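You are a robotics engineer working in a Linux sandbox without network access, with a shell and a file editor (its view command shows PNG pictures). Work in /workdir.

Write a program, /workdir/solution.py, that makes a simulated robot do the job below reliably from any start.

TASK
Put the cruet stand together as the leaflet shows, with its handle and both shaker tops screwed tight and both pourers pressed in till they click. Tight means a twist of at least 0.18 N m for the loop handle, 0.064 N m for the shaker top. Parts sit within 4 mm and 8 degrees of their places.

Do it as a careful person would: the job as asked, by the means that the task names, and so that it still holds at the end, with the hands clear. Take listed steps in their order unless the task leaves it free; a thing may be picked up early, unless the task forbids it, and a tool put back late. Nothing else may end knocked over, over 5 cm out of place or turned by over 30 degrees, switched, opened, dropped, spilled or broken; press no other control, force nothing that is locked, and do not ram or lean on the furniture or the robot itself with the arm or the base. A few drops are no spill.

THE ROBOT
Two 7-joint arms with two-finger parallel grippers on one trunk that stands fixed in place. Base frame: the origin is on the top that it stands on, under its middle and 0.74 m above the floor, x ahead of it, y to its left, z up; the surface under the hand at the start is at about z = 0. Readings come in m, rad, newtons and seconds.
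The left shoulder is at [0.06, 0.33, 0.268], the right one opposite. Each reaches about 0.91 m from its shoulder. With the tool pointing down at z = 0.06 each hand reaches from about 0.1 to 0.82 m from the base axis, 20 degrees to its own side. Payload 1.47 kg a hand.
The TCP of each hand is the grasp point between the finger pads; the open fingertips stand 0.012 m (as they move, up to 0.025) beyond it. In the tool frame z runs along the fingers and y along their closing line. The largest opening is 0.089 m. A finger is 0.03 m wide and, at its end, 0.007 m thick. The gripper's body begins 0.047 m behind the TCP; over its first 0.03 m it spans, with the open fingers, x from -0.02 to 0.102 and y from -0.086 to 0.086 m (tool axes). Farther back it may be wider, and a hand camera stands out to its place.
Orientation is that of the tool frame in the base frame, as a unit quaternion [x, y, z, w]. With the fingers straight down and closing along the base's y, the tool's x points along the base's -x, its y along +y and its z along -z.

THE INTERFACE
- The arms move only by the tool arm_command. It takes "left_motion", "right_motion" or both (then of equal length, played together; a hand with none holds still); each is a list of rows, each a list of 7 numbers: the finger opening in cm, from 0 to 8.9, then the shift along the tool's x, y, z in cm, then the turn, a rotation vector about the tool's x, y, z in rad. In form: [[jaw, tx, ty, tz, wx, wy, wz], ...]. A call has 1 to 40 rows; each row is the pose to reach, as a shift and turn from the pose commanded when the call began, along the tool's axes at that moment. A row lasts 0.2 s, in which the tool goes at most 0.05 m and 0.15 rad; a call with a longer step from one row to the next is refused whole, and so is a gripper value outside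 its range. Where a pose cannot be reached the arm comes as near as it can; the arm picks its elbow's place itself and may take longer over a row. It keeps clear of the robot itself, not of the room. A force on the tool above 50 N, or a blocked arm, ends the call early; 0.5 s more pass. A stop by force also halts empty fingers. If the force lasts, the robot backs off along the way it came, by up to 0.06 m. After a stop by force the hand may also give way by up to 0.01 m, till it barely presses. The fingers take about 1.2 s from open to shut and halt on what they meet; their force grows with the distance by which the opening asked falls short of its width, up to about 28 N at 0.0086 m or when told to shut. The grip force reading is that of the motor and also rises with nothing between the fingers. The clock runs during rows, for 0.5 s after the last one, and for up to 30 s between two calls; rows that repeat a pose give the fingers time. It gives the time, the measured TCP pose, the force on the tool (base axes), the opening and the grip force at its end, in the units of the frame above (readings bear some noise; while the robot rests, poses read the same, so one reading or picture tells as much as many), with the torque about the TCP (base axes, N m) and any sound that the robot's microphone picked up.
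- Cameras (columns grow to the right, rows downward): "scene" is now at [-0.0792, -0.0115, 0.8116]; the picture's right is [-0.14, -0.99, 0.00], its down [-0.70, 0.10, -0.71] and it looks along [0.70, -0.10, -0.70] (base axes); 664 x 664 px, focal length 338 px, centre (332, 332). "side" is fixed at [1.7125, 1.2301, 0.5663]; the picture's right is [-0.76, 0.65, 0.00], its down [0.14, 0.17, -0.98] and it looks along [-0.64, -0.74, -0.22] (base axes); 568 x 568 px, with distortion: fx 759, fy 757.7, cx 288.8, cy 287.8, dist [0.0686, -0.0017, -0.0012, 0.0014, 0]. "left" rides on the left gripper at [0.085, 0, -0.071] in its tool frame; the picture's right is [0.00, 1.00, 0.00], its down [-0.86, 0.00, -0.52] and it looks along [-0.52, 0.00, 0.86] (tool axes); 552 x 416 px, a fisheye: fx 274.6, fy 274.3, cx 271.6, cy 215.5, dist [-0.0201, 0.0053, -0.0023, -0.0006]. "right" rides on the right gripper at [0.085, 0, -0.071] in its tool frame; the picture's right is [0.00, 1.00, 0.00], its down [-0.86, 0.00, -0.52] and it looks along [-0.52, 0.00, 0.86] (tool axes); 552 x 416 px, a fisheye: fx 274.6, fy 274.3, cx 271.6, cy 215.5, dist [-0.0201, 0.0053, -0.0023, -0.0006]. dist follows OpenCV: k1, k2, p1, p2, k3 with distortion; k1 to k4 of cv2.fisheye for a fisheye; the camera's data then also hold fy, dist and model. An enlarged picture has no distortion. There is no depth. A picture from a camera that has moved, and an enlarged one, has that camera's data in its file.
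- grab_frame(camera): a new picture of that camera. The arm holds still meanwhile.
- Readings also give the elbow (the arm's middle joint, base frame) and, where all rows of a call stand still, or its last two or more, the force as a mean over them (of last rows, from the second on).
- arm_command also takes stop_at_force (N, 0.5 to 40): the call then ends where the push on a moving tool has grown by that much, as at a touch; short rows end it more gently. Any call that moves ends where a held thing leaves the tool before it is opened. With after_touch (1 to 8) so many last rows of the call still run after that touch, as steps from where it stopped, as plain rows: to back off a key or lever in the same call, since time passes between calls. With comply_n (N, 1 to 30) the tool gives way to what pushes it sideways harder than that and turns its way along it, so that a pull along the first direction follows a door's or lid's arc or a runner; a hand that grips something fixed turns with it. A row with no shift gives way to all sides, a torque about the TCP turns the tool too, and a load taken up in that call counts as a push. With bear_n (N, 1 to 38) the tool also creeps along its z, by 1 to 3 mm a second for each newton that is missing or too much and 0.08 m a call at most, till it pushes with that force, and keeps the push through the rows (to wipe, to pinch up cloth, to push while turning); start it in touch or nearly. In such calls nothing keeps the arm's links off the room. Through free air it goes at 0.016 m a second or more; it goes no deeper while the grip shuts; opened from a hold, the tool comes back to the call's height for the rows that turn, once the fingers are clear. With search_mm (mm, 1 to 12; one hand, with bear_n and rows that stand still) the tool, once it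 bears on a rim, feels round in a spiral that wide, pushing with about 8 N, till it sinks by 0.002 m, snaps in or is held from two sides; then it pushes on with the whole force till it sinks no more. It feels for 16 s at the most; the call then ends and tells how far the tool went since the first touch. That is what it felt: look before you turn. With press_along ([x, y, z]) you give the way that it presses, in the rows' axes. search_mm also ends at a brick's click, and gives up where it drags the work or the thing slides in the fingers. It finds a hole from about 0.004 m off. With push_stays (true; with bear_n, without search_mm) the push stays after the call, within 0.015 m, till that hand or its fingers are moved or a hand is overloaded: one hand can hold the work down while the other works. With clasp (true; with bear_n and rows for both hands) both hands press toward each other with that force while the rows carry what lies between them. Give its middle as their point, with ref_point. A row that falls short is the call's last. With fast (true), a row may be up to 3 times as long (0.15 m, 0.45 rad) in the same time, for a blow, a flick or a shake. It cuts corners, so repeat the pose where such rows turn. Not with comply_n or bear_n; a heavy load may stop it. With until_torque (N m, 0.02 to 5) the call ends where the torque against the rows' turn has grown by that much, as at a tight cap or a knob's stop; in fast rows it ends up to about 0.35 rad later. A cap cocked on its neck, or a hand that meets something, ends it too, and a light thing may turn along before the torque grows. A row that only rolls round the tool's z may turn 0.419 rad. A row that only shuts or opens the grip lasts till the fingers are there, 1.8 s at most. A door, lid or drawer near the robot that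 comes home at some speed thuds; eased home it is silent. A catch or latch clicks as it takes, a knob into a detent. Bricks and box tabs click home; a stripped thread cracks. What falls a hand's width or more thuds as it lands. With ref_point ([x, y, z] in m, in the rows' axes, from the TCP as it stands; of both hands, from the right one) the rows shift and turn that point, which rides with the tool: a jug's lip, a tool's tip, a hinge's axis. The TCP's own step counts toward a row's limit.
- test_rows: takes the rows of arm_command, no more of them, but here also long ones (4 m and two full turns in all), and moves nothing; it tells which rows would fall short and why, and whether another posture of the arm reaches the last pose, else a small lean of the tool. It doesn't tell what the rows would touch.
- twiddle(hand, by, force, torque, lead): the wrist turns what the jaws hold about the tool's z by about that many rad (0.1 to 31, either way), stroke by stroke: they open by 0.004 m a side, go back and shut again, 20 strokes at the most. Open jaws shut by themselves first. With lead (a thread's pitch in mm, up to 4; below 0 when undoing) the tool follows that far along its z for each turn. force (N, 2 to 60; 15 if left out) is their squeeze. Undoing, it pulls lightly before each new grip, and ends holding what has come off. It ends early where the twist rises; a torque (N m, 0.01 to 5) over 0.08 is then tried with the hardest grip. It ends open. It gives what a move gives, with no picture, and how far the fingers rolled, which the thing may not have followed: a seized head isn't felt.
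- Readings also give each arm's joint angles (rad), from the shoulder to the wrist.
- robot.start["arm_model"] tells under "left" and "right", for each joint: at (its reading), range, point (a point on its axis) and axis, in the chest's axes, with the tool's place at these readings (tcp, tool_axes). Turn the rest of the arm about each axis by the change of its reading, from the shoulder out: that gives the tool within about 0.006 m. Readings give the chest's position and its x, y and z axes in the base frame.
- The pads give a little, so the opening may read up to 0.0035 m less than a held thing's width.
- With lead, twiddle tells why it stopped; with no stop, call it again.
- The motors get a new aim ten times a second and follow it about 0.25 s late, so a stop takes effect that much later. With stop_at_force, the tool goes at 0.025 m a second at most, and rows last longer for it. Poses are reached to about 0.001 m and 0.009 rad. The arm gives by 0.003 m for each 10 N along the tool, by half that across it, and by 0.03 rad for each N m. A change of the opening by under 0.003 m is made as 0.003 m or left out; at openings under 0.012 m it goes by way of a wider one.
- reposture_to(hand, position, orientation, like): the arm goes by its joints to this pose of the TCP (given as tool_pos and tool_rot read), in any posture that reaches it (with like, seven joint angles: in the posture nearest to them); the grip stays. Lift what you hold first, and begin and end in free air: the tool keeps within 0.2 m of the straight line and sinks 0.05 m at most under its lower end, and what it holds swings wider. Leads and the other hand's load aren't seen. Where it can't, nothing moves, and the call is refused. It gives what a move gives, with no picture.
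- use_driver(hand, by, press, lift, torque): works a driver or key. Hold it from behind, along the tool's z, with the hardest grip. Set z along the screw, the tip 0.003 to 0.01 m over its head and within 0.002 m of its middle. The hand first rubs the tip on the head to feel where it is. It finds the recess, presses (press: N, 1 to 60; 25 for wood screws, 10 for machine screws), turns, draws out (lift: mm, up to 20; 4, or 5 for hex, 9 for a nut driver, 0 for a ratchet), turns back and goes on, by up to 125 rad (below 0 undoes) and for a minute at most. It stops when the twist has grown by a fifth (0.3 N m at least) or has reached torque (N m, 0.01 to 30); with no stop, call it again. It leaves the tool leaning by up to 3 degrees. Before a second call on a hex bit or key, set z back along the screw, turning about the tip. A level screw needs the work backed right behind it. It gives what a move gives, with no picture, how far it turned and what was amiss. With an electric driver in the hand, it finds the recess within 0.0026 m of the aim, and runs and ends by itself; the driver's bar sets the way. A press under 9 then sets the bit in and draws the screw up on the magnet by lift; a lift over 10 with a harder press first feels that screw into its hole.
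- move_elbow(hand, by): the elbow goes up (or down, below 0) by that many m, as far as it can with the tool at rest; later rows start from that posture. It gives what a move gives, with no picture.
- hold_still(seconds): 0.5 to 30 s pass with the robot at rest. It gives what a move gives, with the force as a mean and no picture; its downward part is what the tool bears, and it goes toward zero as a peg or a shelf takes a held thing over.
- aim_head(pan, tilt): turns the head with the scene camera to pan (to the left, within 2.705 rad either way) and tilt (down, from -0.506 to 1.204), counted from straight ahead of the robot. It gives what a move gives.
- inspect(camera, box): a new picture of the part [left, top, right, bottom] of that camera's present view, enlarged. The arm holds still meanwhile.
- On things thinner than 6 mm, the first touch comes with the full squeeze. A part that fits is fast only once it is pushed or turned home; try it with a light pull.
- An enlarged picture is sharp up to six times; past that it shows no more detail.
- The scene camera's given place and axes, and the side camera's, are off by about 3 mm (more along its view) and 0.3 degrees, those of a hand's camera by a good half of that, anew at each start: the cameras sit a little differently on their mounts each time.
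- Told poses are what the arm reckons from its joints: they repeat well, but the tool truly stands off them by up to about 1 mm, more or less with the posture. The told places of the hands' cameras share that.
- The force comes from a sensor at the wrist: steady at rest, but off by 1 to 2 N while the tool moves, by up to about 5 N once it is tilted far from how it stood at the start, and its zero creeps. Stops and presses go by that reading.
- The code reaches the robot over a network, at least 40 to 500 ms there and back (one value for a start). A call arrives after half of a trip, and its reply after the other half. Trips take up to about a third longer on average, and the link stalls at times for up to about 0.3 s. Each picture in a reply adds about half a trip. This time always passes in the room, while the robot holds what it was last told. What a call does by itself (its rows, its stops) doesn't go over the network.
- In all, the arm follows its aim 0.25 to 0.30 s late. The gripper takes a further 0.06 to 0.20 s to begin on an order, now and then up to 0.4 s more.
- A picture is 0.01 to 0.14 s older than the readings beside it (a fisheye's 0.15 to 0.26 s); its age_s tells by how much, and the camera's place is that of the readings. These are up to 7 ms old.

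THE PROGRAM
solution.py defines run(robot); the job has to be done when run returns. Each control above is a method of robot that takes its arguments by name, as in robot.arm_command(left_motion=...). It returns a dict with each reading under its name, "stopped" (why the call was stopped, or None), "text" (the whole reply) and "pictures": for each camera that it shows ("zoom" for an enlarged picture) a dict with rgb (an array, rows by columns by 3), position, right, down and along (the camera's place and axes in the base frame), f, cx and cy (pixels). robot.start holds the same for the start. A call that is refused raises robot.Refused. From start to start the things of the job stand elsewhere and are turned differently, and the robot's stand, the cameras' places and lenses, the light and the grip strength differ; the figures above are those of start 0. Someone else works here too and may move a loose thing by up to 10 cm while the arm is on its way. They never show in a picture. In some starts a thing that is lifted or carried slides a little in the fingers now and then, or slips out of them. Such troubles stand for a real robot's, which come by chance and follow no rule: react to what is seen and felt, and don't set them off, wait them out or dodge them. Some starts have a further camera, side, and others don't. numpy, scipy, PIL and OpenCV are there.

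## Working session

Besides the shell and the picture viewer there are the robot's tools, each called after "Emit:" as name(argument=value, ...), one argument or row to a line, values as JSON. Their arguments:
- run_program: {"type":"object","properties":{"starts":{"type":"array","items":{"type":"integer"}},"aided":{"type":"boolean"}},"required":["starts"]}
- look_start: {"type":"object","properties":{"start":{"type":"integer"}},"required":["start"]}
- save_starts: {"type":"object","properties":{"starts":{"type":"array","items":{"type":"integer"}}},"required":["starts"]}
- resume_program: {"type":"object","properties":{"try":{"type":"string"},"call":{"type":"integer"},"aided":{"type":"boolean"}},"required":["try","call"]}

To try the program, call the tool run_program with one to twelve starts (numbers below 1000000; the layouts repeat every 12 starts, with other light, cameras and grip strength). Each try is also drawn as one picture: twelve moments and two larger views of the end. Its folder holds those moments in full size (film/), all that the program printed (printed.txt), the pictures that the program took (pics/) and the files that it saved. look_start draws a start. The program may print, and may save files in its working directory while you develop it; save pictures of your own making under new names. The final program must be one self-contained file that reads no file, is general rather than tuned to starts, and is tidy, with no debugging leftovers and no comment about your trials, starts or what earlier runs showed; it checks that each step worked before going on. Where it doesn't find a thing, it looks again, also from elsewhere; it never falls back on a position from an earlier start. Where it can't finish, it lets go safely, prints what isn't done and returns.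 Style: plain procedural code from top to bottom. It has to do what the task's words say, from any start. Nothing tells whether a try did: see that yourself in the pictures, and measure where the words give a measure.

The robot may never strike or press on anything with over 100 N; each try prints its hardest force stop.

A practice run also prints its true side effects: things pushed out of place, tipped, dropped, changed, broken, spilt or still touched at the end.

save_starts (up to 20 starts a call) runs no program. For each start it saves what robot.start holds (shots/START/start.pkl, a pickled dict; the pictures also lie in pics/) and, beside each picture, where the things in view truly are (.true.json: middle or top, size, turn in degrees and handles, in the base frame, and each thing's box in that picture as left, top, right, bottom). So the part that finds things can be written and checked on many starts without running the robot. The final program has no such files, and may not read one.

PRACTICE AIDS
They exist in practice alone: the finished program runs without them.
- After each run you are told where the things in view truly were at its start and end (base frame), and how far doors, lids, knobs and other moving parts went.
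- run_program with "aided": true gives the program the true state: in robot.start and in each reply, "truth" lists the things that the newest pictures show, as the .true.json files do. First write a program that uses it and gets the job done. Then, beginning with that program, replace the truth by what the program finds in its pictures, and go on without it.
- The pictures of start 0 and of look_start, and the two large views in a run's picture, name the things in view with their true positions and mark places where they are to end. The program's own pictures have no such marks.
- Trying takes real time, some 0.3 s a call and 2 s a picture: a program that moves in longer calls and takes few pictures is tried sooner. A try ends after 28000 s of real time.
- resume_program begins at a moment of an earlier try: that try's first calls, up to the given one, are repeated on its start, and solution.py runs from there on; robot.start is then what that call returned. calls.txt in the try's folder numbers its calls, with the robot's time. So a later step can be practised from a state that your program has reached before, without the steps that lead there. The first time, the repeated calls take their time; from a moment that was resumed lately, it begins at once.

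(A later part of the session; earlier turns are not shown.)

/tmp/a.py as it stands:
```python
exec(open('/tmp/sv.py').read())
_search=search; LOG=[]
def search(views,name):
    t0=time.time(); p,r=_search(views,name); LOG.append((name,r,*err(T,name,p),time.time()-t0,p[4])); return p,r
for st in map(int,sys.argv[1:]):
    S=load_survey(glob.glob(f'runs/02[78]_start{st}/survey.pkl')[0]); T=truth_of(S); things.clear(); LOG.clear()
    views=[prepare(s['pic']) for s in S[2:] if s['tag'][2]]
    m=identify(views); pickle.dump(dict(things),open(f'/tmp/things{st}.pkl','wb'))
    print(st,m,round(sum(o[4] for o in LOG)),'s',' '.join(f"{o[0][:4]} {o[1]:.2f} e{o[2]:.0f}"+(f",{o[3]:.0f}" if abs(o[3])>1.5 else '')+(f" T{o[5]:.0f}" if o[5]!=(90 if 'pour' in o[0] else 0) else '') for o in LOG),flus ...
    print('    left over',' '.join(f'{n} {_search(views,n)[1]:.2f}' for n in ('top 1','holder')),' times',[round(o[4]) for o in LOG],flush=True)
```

View /tmp/m.png

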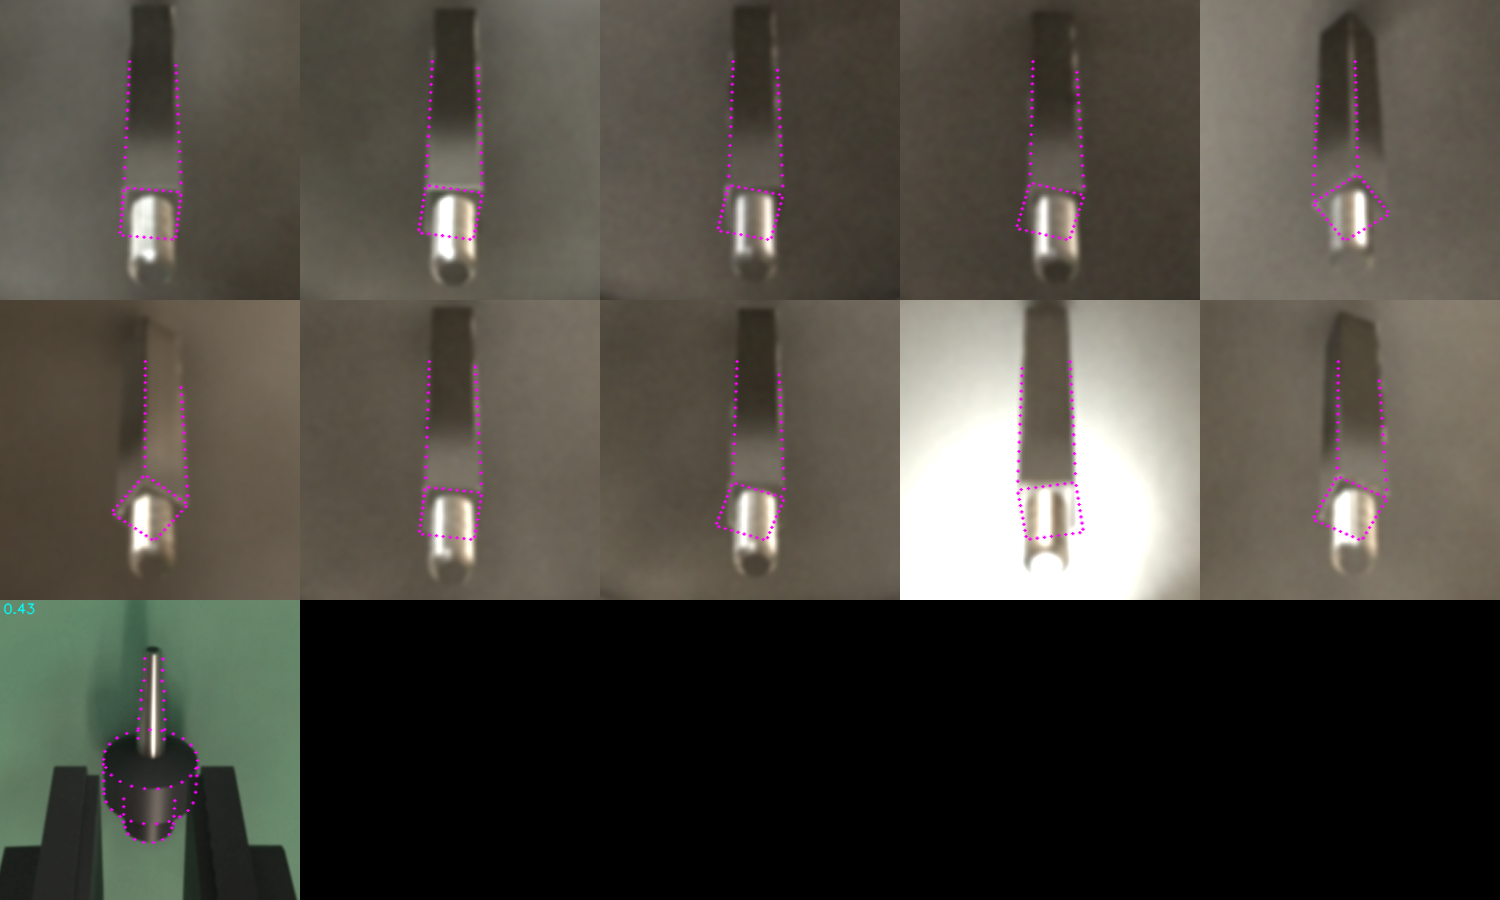

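```bash
cd /workdir; ps aux | grep -c "a.py"; cat dev/build.sh; wc -l dev/p/*; cat dev/p/1_head.py; cat dev/p/2_arm.py
```

```text
3
cd /workdir; cat dev/p/1_head.py dev/p/2_arm.py dev/p/3_move.py dev/p/4_see.py dev/p/4z_aided.py dev/p/5_task.py dev/p/6_run.py > solution.py; python3 -m py_compile solution.py
  131 dev/p/1_head.py
  188 dev/p/2_arm.py
  181 dev/p/3_move.py
  204 dev/p/4_see.py
   97 dev/p/4z_aided.py
  171 dev/p/5_find.py
  361 dev/p/5_task.py
   16 dev/p/6_run.py
 1349 total
"""Puts the cruet stand together in the leaflet's order.

Lengths are in mm and angles in degrees, in the robot's base frame. A hand's pose
is [x, y, z, yaw, pitch]: with pitch > 0 the wrist leans toward the azimuth yaw,
and the hand's camera is on the far side of the fingers. A thing's pose is
[x, y, z, yaw, tilt] of the middle of its foot; its axis leans by tilt toward yaw.
"""
import cv2
import numpy as np
from scipy.spatial import cKDTree
from scipy.spatial.transform import Rotation

HANDS = ('left', 'right')
PARTS = ('dish', 'carrier', 'oil', 'vinegar', 'holder', 'salt', 'pepper', 'handle',
         'top 1', 'top 2', 'pourer 1', 'pourer 2')
SHAPE = {'oil': 'cruet', 'vinegar': 'cruet', 'salt': 'shaker', 'pepper': 'shaker'}
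TRAY_FLOOR, DISH_FLOOR = 4.0, 6.0
TRAY_HALF = np.array([162.5, 132.5])

# Outlines of the round things, as (radius, height) from the foot up.
PROFILE = {
    'dish': [(82, 0), (82, 12)],
    'cruet': [(21, 0), (21, 68), (10.5, 96), (10.5, 110)],
    'shaker': [(16, 0), (16, 50), (12, 50), (12, 61)],
    'holder': [(14, 0), (14, 52), (11, 52), (11, 68)],
    'top': [(16, 0), (16, 13.5), (10, 17), (3, 18)],
    'pourer': [(6.8, 0), (7, 12), (12, 12), (12, 24), (4, 27), (2.3, 54)],
    'handle': [(8, 0), (8, 48)],
    'socket': [(11.5, 0), (11.5, 12)],
}
# The carrier's rings, as (x, y, outer radius) from its sleeve.
RINGS = {'holder': (0, -51.2, 18), 'salt': (-47.2, -26.2, 20), 'pepper': (47.2, -26.2, 20),
         'oil': (-36.3, 29.9, 25), 'vinegar': (36.3, 29.9, 25)}

state = {}  # the robot, its last reply, and what each hand holds and was last told
things = {}  # name -> pose, as last seen
fitted = []  # the parts that sit on the dish


def shape(name):
    """The kind of body that a name such as 'salt' or 'top 2' stands for."""
    word = name.split()[0]
    return SHAPE.get(word, word)


def turn(yaw, tilt):
    """Rotation matrices: tilt about y, then yaw about z."""
    yaw, tilt = np.broadcast_arrays(np.radians(yaw), np.radians(tilt))
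    c, s, up, out = np.cos(yaw), np.sin(yaw), np.cos(tilt), np.sin(tilt)
    return np.stack([c * up, -s, c * out, s * up, c, s * out, -out, 0 * c, up], -1).reshape(c.shape + (3, 3))


def tool_axes(pose):
    pose = np.asarray(pose, float)
    return turn(pose[..., 3], pose[..., 4] + 180)


def heading(yaw):
    a = np.radians(yaw)
    return np.stack([np.cos(a), np.sin(a), 0 * a], -1)


def wrap(angle, period=360):
    return (angle + period / 2) % period - period / 2


def raised(pose, by):
    return np.asarray(pose, float) + [0, 0, by, 0, 0]


def line(a, b, step):
    """Points from a to b, both included, no farther apart than step."""
    a, b = np.asarray(a, float), np.asarray(b, float)
    return np.linspace(a, b, int(np.ceil(np.linalg.norm(b - a) / step)) + 1)


def grid(*ranges):
    """Every mix of these values, as rows."""
    return np.stack(np.meshgrid(*ranges, indexing='ij'), -1).reshape(-1, len(ranges)).astype(float)


def circle(radius, z, x=0.0, y=0.0, step=4.0):
    count = max(6, int(2 * np.pi * radius / step))
    return heading(np.arange(count) * 360 / count) * radius + [x, y, z]


def frame(half, z):
    """The corners of a rectangle, with the first one once more at the end."""
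    return np.array([[x * half[0], y * half[1], z] for x, y in ((-1, -1), (1, -1), (1, 1), (-1, 1), (-1, -1))], float)


def skin(name):
    """Points on a thing's surface, in its own frame."""
    kind = shape(name)
    outline = PROFILE.get(kind, [])
    parts = [circle(r, z) for a, b in zip(outline, outline[1:]) for r, z in line(a, b, 6)]
    if kind == 'dish':
        parts += [circle(5, z) for z in range(10, 89, 6)]
    if kind == 'carrier':
        parts += [circle(12, z) for z in range(2, 69, 6)]
        parts += [circle(r, z, x, y) for x, y, r in RINGS.values() for z in (0, 33)]
    if kind == 'handle':
        parts += [circle(r, x)[:, ::-1] + [0, 0, 71.5] for r, x in ((24.5, 0), (21, -4), (21, 4))]
    if kind == 'tray':
        rims = frame(TRAY_HALF, 18), frame(TRAY_HALF - 5, 18)
        parts += [line(a, b, 4) for corners in rims for a, b in zip(corners, corners[1:])]
    if kind == 'leaflet':
        parts += [line((97, y, 0), (-53, y, 265), 12) for y in range(-210, 211, 12)]
    return np.vstack(parts)


def placed(points, pose):
    return points @ turn(pose[3], pose[4]).T + pose[:3]


def obstacles(*but):
    clouds = [placed(skin(n), p) for n, p in things.items() if n not in but]
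    return np.vstack([np.zeros((1, 3)), state['cloth'], *clouds])


def floor(places):
    """The height of what lies flat at these places: the table, a tray or the dish."""
    places = np.asarray(places, float)[..., :2]
    height = np.zeros(places.shape[:-1])
    for name, pose in things.items():
        local = (places - pose[:2]) @ turn(pose[3], 0)[:2, :2]
        if shape(name) == 'tray':
            height = np.where((np.abs(local) < TRAY_HALF).all(-1), TRAY_FLOOR, height)
        if name == 'dish':
            height = np.where(np.linalg.norm(local, axis=-1) < 80, DISH_FLOOR, height)
    return height


# ---------------------------------------------------------------- arms

def call(control, **args):
    reply = getattr(state['robot'], control)(**args)
    if 'left_tool_pos' in reply:
        state['reply'] = reply
    state['snapped'] |= 'heard: snap' in reply['text']
    return reply


def reading(hand, what):
    return np.array(state['reply'][f'{hand}_{what}'], float)


def measured(hand):
    """The TCP's place and the tool's axes as they read now."""
    return reading(hand, 'tool_pos') * 1000, Rotation.from_quat(reading(hand, 'tool_rot')).as_matrix()


def width(hand):
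    return reading(hand, 'gripper_width') * 1000


def camera_axes(picture):
    return np.array([picture[axis] for axis in ('right', 'down', 'along')]).T


def shoulder(hand):
    return state['model'][hand]['points'][0]


def middle_yaw(hand, place):
    """The yaw at which the last joint is in the middle of its range."""
    d = np.asarray(place, float)[..., :2] - shoulder(hand)[:2]
    return np.degrees(np.arctan2(d[..., 1], d[..., 0])) + (180 if hand == 'left' else -180)


def within_wrist(hand, poses):
    """The same poses, with their yaw counted as the wrist can take it."""
    poses = np.array(poses, float)
    middle = middle_yaw(hand, poses)
    poses[..., 3] = middle + wrap(poses[..., 3] - middle)
    return poses


def actual(hand):
    """The hand's pose as it reads now."""
    place, axes = measured(hand)
    yaw = np.degrees(np.arctan2(-axes[0, 1], axes[1, 1]))
    near = state['pose'][hand][3]
    pitch = np.degrees(np.arctan2(axes[2, 0], -axes[2, 2]))
    return np.array([*place, near + wrap(yaw - near), pitch])


def begin(robot):
    things.clear()
    fitted.clear()
    state.update(robot=robot, reply=robot.start, model={}, lens={}, pose={}, aim={}, jaw={}, held={},
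                 turned={}, failed=[], cloth=np.zeros((0, 3)), snapped=False)
    chest = np.array(robot.start['chest position']) * 1000
    chest_axes = np.array(robot.start['chest axes']).T
    for hand in HANDS:
        arm = robot.start['arm_model'][hand]
        axes = np.array(arm['axis']) @ chest_axes.T
        state['model'][hand] = dict(
            at=np.array(arm['at']), limits=np.array(arm['range']).T,
            points=np.array(arm['point']) * 1000 @ chest_axes.T + chest,
            axes=axes / np.linalg.norm(axes, axis=1, keepdims=True),
            tcp=chest_axes @ arm['tcp'] * 1000 + chest,
            tool=Rotation.from_matrix(chest_axes @ np.array(arm['tool_axes']).T).as_matrix())
        roll = np.degrees(reading(hand, 'joint angles')[6]) * (1 if hand == 'left' else -1)
        state['pose'][hand] = np.array([0, 0, 0, middle_yaw(hand, measured(hand)[0]) + roll, 0])
        state['pose'][hand] = actual(hand)
        state['aim'][hand] = tcp, tool = measured(hand)
        state['jaw'][hand] = min(89.0, width(hand))
        state['held'][hand] = None
        picture = robot.start['pictures'][hand]
        state['lens'][hand] = dict(
            eye=(1000 * np.array(picture['position']) - tcp) @ tool, axes=tool.T @ camera_axes(picture), f=picture['f'],
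            centre=np.array([picture['cx'], picture['cy']]), size=np.array(picture['rgb'].shape[1::-1]), error=np.zeros(3))


def forward(hand, joints):
    """For rows of joint angles: the TCP, the tool's axes, and each joint's point and axis."""
    arm = state['model'][hand]
    spin, shift = np.tile(np.eye(3), (len(joints), 1, 1)), np.zeros((len(joints), 3))
    points, axes = [], []
    for j, angle in enumerate((joints - arm['at']).T[..., None, None]):
        points.append(spin @ arm['points'][j] + shift)
        axes.append(spin @ arm['axes'][j])
        skew = np.cross(np.eye(3), arm['axes'][j])
        spin = spin @ (np.eye(3) + np.sin(angle) * skew + (1 - np.cos(angle)) * skew @ skew)
        shift = points[j] - spin @ arm['points'][j]
    return spin @ arm['tcp'] + shift, spin @ arm['tool'], np.stack(points, 1), np.stack(axes, 1)


def follow(hand, joints, poses, rounds):
    """The joint angles that take the arm on to these poses by the least motion, and how far it falls short."""
    low, high = state['model'][hand]['limits']
    wanted = tool_axes(poses)
    for left in range(rounds, -1, -1):
        tcp, tool, points, axes = forward(hand, joints)
        miss = np.hstack([poses[:, :3] - tcp, 300 * Rotation.from_matrix(wanted @ tool.transpose(0, 2, 1)).as_rotvec()])
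        if left:
            gain = np.concatenate([np.cross(axes, tcp[:, None] - points), 300 * axes], 2)
            step = (gain @ np.linalg.solve(gain.transpose(0, 2, 1) @ gain + 100 * np.eye(6), miss[..., None]))[..., 0]
            step /= np.maximum(1, np.abs(step).max(1, keepdims=True) / 0.4)
            joints = np.clip(joints + step, low + 0.1, high - 0.1)
    return joints, np.linalg.norm(miss, axis=1)


def postures(hand, poses):
    """Elbow-up joint angles for these poses, and whether each pose is reached with room to spare."""
    poses = np.atleast_2d(poses)
    side = 1 if hand == 'left' else -1
    middle = middle_yaw(hand, poses)
    joints = np.tile([0, 0.1, 0, 1.8, 0, 1.2, 0], (len(poses), 1))
    joints[:, 0] = -side * np.radians(wrap(middle - 180))
    joints[:, 6] = side * np.radians(np.clip(poses[:, 3] - middle, -150, 150))
    for share in (0, 0.35, 0.7):
        joints, _ = follow(hand, joints, poses * [1, 1, 1, 1, share], 3)
    joints, short = follow(hand, joints, poses, 6)
    return joints, (short < 0.5) & (joints[:, 3] > 0.85) & (np.abs(joints[:, 6]) < 2.7) & (joints[:, 5] > 0.2)


def arm_room(hand, joints):
    """The gap between the arm and the leaflet. The upper arm bulges to the inner side, next to the shoulder."""
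    if 'leaflet' not in things:
        return np.full(len(joints), 100.0)
    _, _, points, axes = forward(hand, joints)
    upper = axes[:, 2] * np.sign(((points[:, 3] - points[:, 1]) * axes[:, 2]).sum(1, keepdims=True))
    facing = heading(np.degrees(joints[:, 0]) * (-1 if hand == 'left' else 1))
    inward = np.cross(facing, [0, 0, 1 if hand == 'left' else -1])
    balls = [points[:, 1] + a * upper + b * inward for a, b in
             ((55, 0), (55, 55), (85, 55), (115, 55), (85, 0), (115, 0), (150, 30), (190, 0), (240, 0))]
    balls += list(np.linspace(points[:, 3], points[:, 5], 8))
    return cKDTree(placed(skin('leaflet'), things['leaflet'])).query(np.array(balls))[0].min(0) - 68


def hand_boxes(opening):
    """Boxes round the gripper, as rows of x, |y| and height over the TCP, each from and to."""
    o = opening / 2
    t = 55 - np.sqrt(55 ** 2 - (o - 8.5) ** 2)
    return np.array([
        (-15, 15, o, o + 8, t - 24.5, t - 16), (-16, 16, o, o + 15, t - 16, t + 14),
        (-13, 13, 0, o + 27, t + 14, t + 25), (-13, 13, 0, 0.8 * o + 43, t + 25, 40),
        (-13, 13, 0, 0.67 * o + 57, 40, 78), (-28, 30, 0, 52, 47, 80), (-38, 38, 0, 52, 80, 150),
        (-56, -33, 0, 17, 81, 118), (72, 107, 0, 25, 64, 100), (37, 92, 0, 20, 88, 130),
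        (-45, 45, 0, 45, 150, 290)])


def hand_skin(boxes, step):
    """Points in and on these boxes of the gripper, in the tool's frame."""
    half = np.vstack([grid(*[line([a], [b], step)[:, 0] for a, b in box.reshape(3, 2)]) for box in boxes])
    return np.vstack([half * [1, 1, -1], half * [1, -1, -1]])


def room(poses, opening, points):
    """The gap between the gripper at each pose and the nearest of the points, or the floor under its body."""
    poses = np.atleast_2d(poses)
    boxes = hand_boxes(opening)
    gaps = []
    for pose in poses:
        axes = tool_axes(pose)
        local = (points - pose[:3]) @ axes * [1, 1, -1]
        local[:, 1] = np.abs(local[:, 1])
        local = local[(np.abs(local - [25, 0, 130]) < [125, 130, 200]).all(1)][:, None]
        outside = np.maximum(np.maximum(boxes[:, 0::2] - local, local - boxes[:, 1::2]), 0)
        low = pose[2] + np.minimum(boxes[5:, 0] * axes[2, 0], boxes[5:, 1] * axes[2, 0]) - boxes[5:, 4] * axes[2, 2]
        gaps.append(min(np.sqrt((outside ** 2).sum(-1).min(initial=40 ** 2)), low.min() - TRAY_FLOOR))
    return np.array(gaps)


def merit(hand, poses, opening, points, lift=112):
    """The least gap on the way straight down to each pose; -100 where the arm does not reach or has failed before."""
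    poses = np.atleast_2d(poses)
    gaps = np.full(len(poses), 40.0)
    for height in (0, max(lift - 14, 30)):
        joints, good = postures(hand, raised(poses, height))
        gaps = np.minimum(gaps, np.where(good, arm_room(hand, joints), -100))
    for failed in state['failed']:
        gaps[np.abs(poses - failed)[:, [0, 1, 3, 4]].max(1) < 25] = -100
    for height in np.arange(0, lift + 1, 14):
        good = gaps > 0
        gaps[good] = np.minimum(gaps[good], room(raised(poses[good], height), opening, points))
    return gaps
```

```bash
cd /workdir; cat dev/p/3_move.py
```

```text
# ---------------------------------------------------------------- moves

def send(hand, poses, **options):
    """Plays the poses as one call, and keeps track of the pose that the arm has been told."""
    poses = np.atleast_2d(poses)
    place, axes = state['aim'][hand]
    turns = Rotation.from_matrix(axes.T @ tool_axes(poses)).as_rotvec()
    rows = np.hstack([np.full((len(poses), 1), state['jaw'][hand] / 10), (poses[:, :3] - place) @ axes / 10, turns])
    stopped = call('arm_command', **{f'{hand}_motion': rows.tolist()}, **options)['stopped']
    state['pose'][hand] = poses[-1]
    state['aim'][hand] = poses[-1, :3], tool_axes(poses[-1])
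    if stopped:
        state['pose'][hand] = poses[len(poses) // 2]
        state['pose'][hand] = actual(hand)
        state['aim'][hand] = measured(hand)
    if state['held'][hand] and state['jaw'][hand] == 0 and width(hand) < 1:
        raise RuntimeError(f'the {state["held"][hand]["name"]} has slipped out of the fingers')
    return stopped


def move(hand, goal, step=35, swing=8, **options):
    """Goes to the goal, or along a list of them, by at most step mm and swing degrees a row.

    Returns why it stopped, if it did.
    """
    corners = np.vstack([state['pose'][hand], goal])
    spans = np.diff(corners, axis=0)
    rows = np.maximum(np.linalg.norm(spans[:, :3], axis=1) / step, np.linalg.norm(spans[:, 3:], axis=1) / swing)
    rows = np.cumsum(np.append(0, rows + 1e-9))
    ticks = np.linspace(0, rows[-1], int(np.ceil(rows[-1])) + 1)[1:]
    poses = np.column_stack([np.interp(ticks, rows, column) for column in corners.T])
    while len(poses):
        count = min(39, 1 + np.argmax(np.append(np.abs(poses[1:, 3] - state['pose'][hand][3]) > 185, True)))
        stopped = send(hand, np.vstack([poses[:count], poses[count - 1]]), **options)
        if stopped:
            return stopped
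        poses = poses[count:]
    return None


def glide(hand, goal, step=35, swing=8):
    """A move through free air. Where the hand ends tells how far off the told pose has crept."""
    stopped = move(hand, goal, step, swing)
    place, axes = measured(hand)
    aim_place, aim_axes = state['aim'][hand]
    off = np.linalg.norm(place - aim_place)
    share = 1 if off > 1.5 else 0.3
    twist = Rotation.from_matrix(axes @ aim_axes.T).as_rotvec()
    state['aim'][hand] = aim_place + share * (place - aim_place), Rotation.from_rotvec(share * twist).as_matrix() @ aim_axes
    if stopped or off > 25:
        state['pose'][hand] = actual(hand)
        raise RuntimeError(f'the {hand} hand did not get where it should: {stopped or "it fell short"}')
    if off > 1.5:
        move(hand, state['pose'][hand])


def set_jaws(hand, opening):
    """Opens or shuts the fingers; returns the opening that they reach."""
    state['jaw'][hand] = opening
    call('arm_command', **{f'{hand}_motion': [[opening / 10, 0, 0, 0, 0, 0, 0]] * 2})
    return width(hand)


def push(hand, force, rest):
    """Presses till the force on the tool reads about that much more than at rest."""
    for _ in range(5):
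        lack = force - (reading(hand, 'ft_force') - rest)
        if abs(lack[2]) < 1.2 and np.abs(lack[:2]).max() < 2 or state['snapped']:
            break
        move(hand, state['pose'][hand] - [*np.clip(lack * [0.25, 0.25, 0.65], -9, 9), 0, 0], step=4)


def routes(hand, start, goal):
    """Level ways from start to goal: straight or bent, with the hand turning early, late or all along."""
    t = np.linspace(0, 1, 48)[:, None]
    early, late = np.minimum(2 * t, 1), np.maximum(2 * t - 1, 0)
    across = np.cross([0, 0, 1], goal[:3] - start[:3])[:2] / max(np.linalg.norm(goal[:2] - start[:2]), 1)
    half = (start[:2] + goal[:2]) / 2
    hub = (shoulder(hand) - 480 * heading(middle_yaw(hand, half)))[:2]
    ways = []
    for bend in [half + side * across for side in (0, 50, -50, 110, -110)] + [hub]:
        for share in (t, early, late, np.clip(3 * t - 1, 0, 1)):
            way = start + share * (goal - start)
            way[:, :2] = start[:2] + early * (bend - start[:2]) + late * (goal[:2] - bend)
            ways.append(way)
            if not state['held'][hand] or start[4] * goal[4] < -100:
                ways.append(np.hstack([way[:, :4], start[4] * np.maximum(1 - 3 * t, 0) + goal[4] * np.maximum(3 * t - 2, 0)]))
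    return np.array(ways)


def clear_heights(hand, ways):
    """How high the hand has to be along each way, for itself and its load to pass over everything."""
    held = state['held'][hand]
    other = HANDS[hand == 'left']
    points = np.vstack([obstacles(held and held['name']), placed(circle(60, 500), [*state['pose'][other][:3], 0, 0])])
    corner, cell = np.array([-200, -1100]), 4
    heights = np.full((350, 550), DISH_FLOOR, np.float32)
    np.maximum.at(heights, tuple(((points[:, :2] - corner) // cell).astype(int).T), points[:, 2])
    heights = cv2.dilate(heights, cv2.getStructuringElement(cv2.MORPH_ELLIPSE, (7, 7)))
    body = hand_skin(hand_boxes(max(state['jaw'][hand], width(hand))), 20)
    if held:
        body = np.vstack([body, skin(held['name'])[::3] @ held['axes'].T + held['foot']])
    needs = []
    for way in ways:
        swept = body @ tool_axes(way).transpose(0, 2, 1)
        cells = np.clip((swept[..., :2] + way[:, None, :2] - corner) // cell, 0, np.array(heights.shape) - 1).astype(int)
        needs.append((heights[cells[..., 0], cells[..., 1]] - swept[..., 2]).max(1) + 18)
    return np.array(needs)


def plan_way(hand, goal):
    """The lowest way to the goal that clears everything, and by how much the arm fails on it."""
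    start = state['pose'][hand]
    ways = routes(hand, start, goal)
    needs = clear_heights(hand, ways)
    lengths = np.linalg.norm(np.diff(ways[..., :2], axis=1), axis=2).sum(1)
    count = ways.shape[1]
    if not state['held'][hand]:
        needs[:, count // 4:-count // 4] = np.maximum(needs[:, count // 4:-count // 4], np.minimum(170, lengths[:, None]))
    needs[:, 0], needs[:, -1] = np.maximum(needs[:, 0], start[2]), np.maximum(needs[:, -1], goal[2])
    ramps = np.maximum(np.abs(np.arange(count)[:, None] - np.arange(count)) - 1, 0) * 12
    needs = (needs[:, None] - ramps).max(2)
    ways[..., 2] = np.minimum(np.maximum.accumulate(needs, 1), np.maximum.accumulate(needs[:, ::-1], 1)[:, ::-1])
    ways = np.concatenate([np.linspace(start, ways[:, 0], 4, axis=1), ways, np.linspace(ways[:, -1], goal, 4, axis=1)], 1)
    joints = [np.tile(reading(hand, 'joint angles'), (len(ways), 1))]
    faults = np.zeros(len(ways))
    for poses in ways.transpose(1, 0, 2):
        angles, short = follow(hand, joints[-1], poses, 2)
        faults = np.max([faults, short - 2, 50 * (np.abs(angles - joints[-1]).max(1) - 0.6)], 0)
        joints.append(angles)
    joints = np.array(joints)
    gaps = arm_room(hand, joints.reshape(-1, 7)).reshape(joints.shape[:2])
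    faults = np.maximum(faults, np.minimum(gaps[0], 0) - gaps.min(0))
    strain = 60 * np.maximum(0.9 - joints[..., 3].min(0), 0) + 3 * np.maximum(12 - gaps.min(0), 0)
    strain += 60 * np.maximum(np.abs(joints[-1, :, 2]) - 0.4, 0) + 100 * np.maximum(0.3 - joints[..., 5].min(0), 0)
    best = np.argmin(ways[..., 2].mean(1) + lengths / 10 + strain + 50 * faults)
    state['expected'] = joints[-1, best], gaps[:, best].min()
    return ways[best], faults[best]


def straighten(hand):
    """Lifts the empty hand and sets an elbow that has wandered upright again."""
    pose = raised(state['pose'][hand], max(0, 230 - state['pose'][hand][2]))
    joints, good = postures(hand, pose)
    if good[0] and abs(joints[0, 2] - reading(hand, 'joint angles')[2]) > 0.3:
        glide(hand, pose)
        call('reposture_to', hand=hand, position=(pose[:3] / 1000).tolist(),
             orientation=Rotation.from_matrix(tool_axes(pose)).as_quat().tolist(), like=joints[0].tolist())
        state['aim'][hand] = pose[:3], tool_axes(pose)


def travel(hand, goal):
    """Takes the hand over everything to the goal."""
    goal = np.asarray(goal, float)
    if np.abs(goal - state['pose'][hand]).max() < 12:
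        return glide(hand, goal)
    if not state['held'][hand]:
        straighten(hand)
    way, fault = plan_way(hand, goal)
    if fault > 6:
        state['failed'].append(goal)
        raise RuntimeError(f'the {hand} hand has no way to where it should go')
    glide(hand, way, 25 if state['held'][hand] else 45)


def station(hand, y):
    """A pose high over the table, from which the hand's camera looks down on it."""
    side = 1 if hand == 'left' else -1
    return np.array([470, y * side, 340, 180 * side, 15.0])


def park(hand):
    if np.abs(state['pose'][hand] - station(hand, 480)).max() > 5:
        travel(hand, station(hand, 480))


def use(hand):
    """Gets the other hand out of the way."""
    park(HANDS[hand == 'left'])
```

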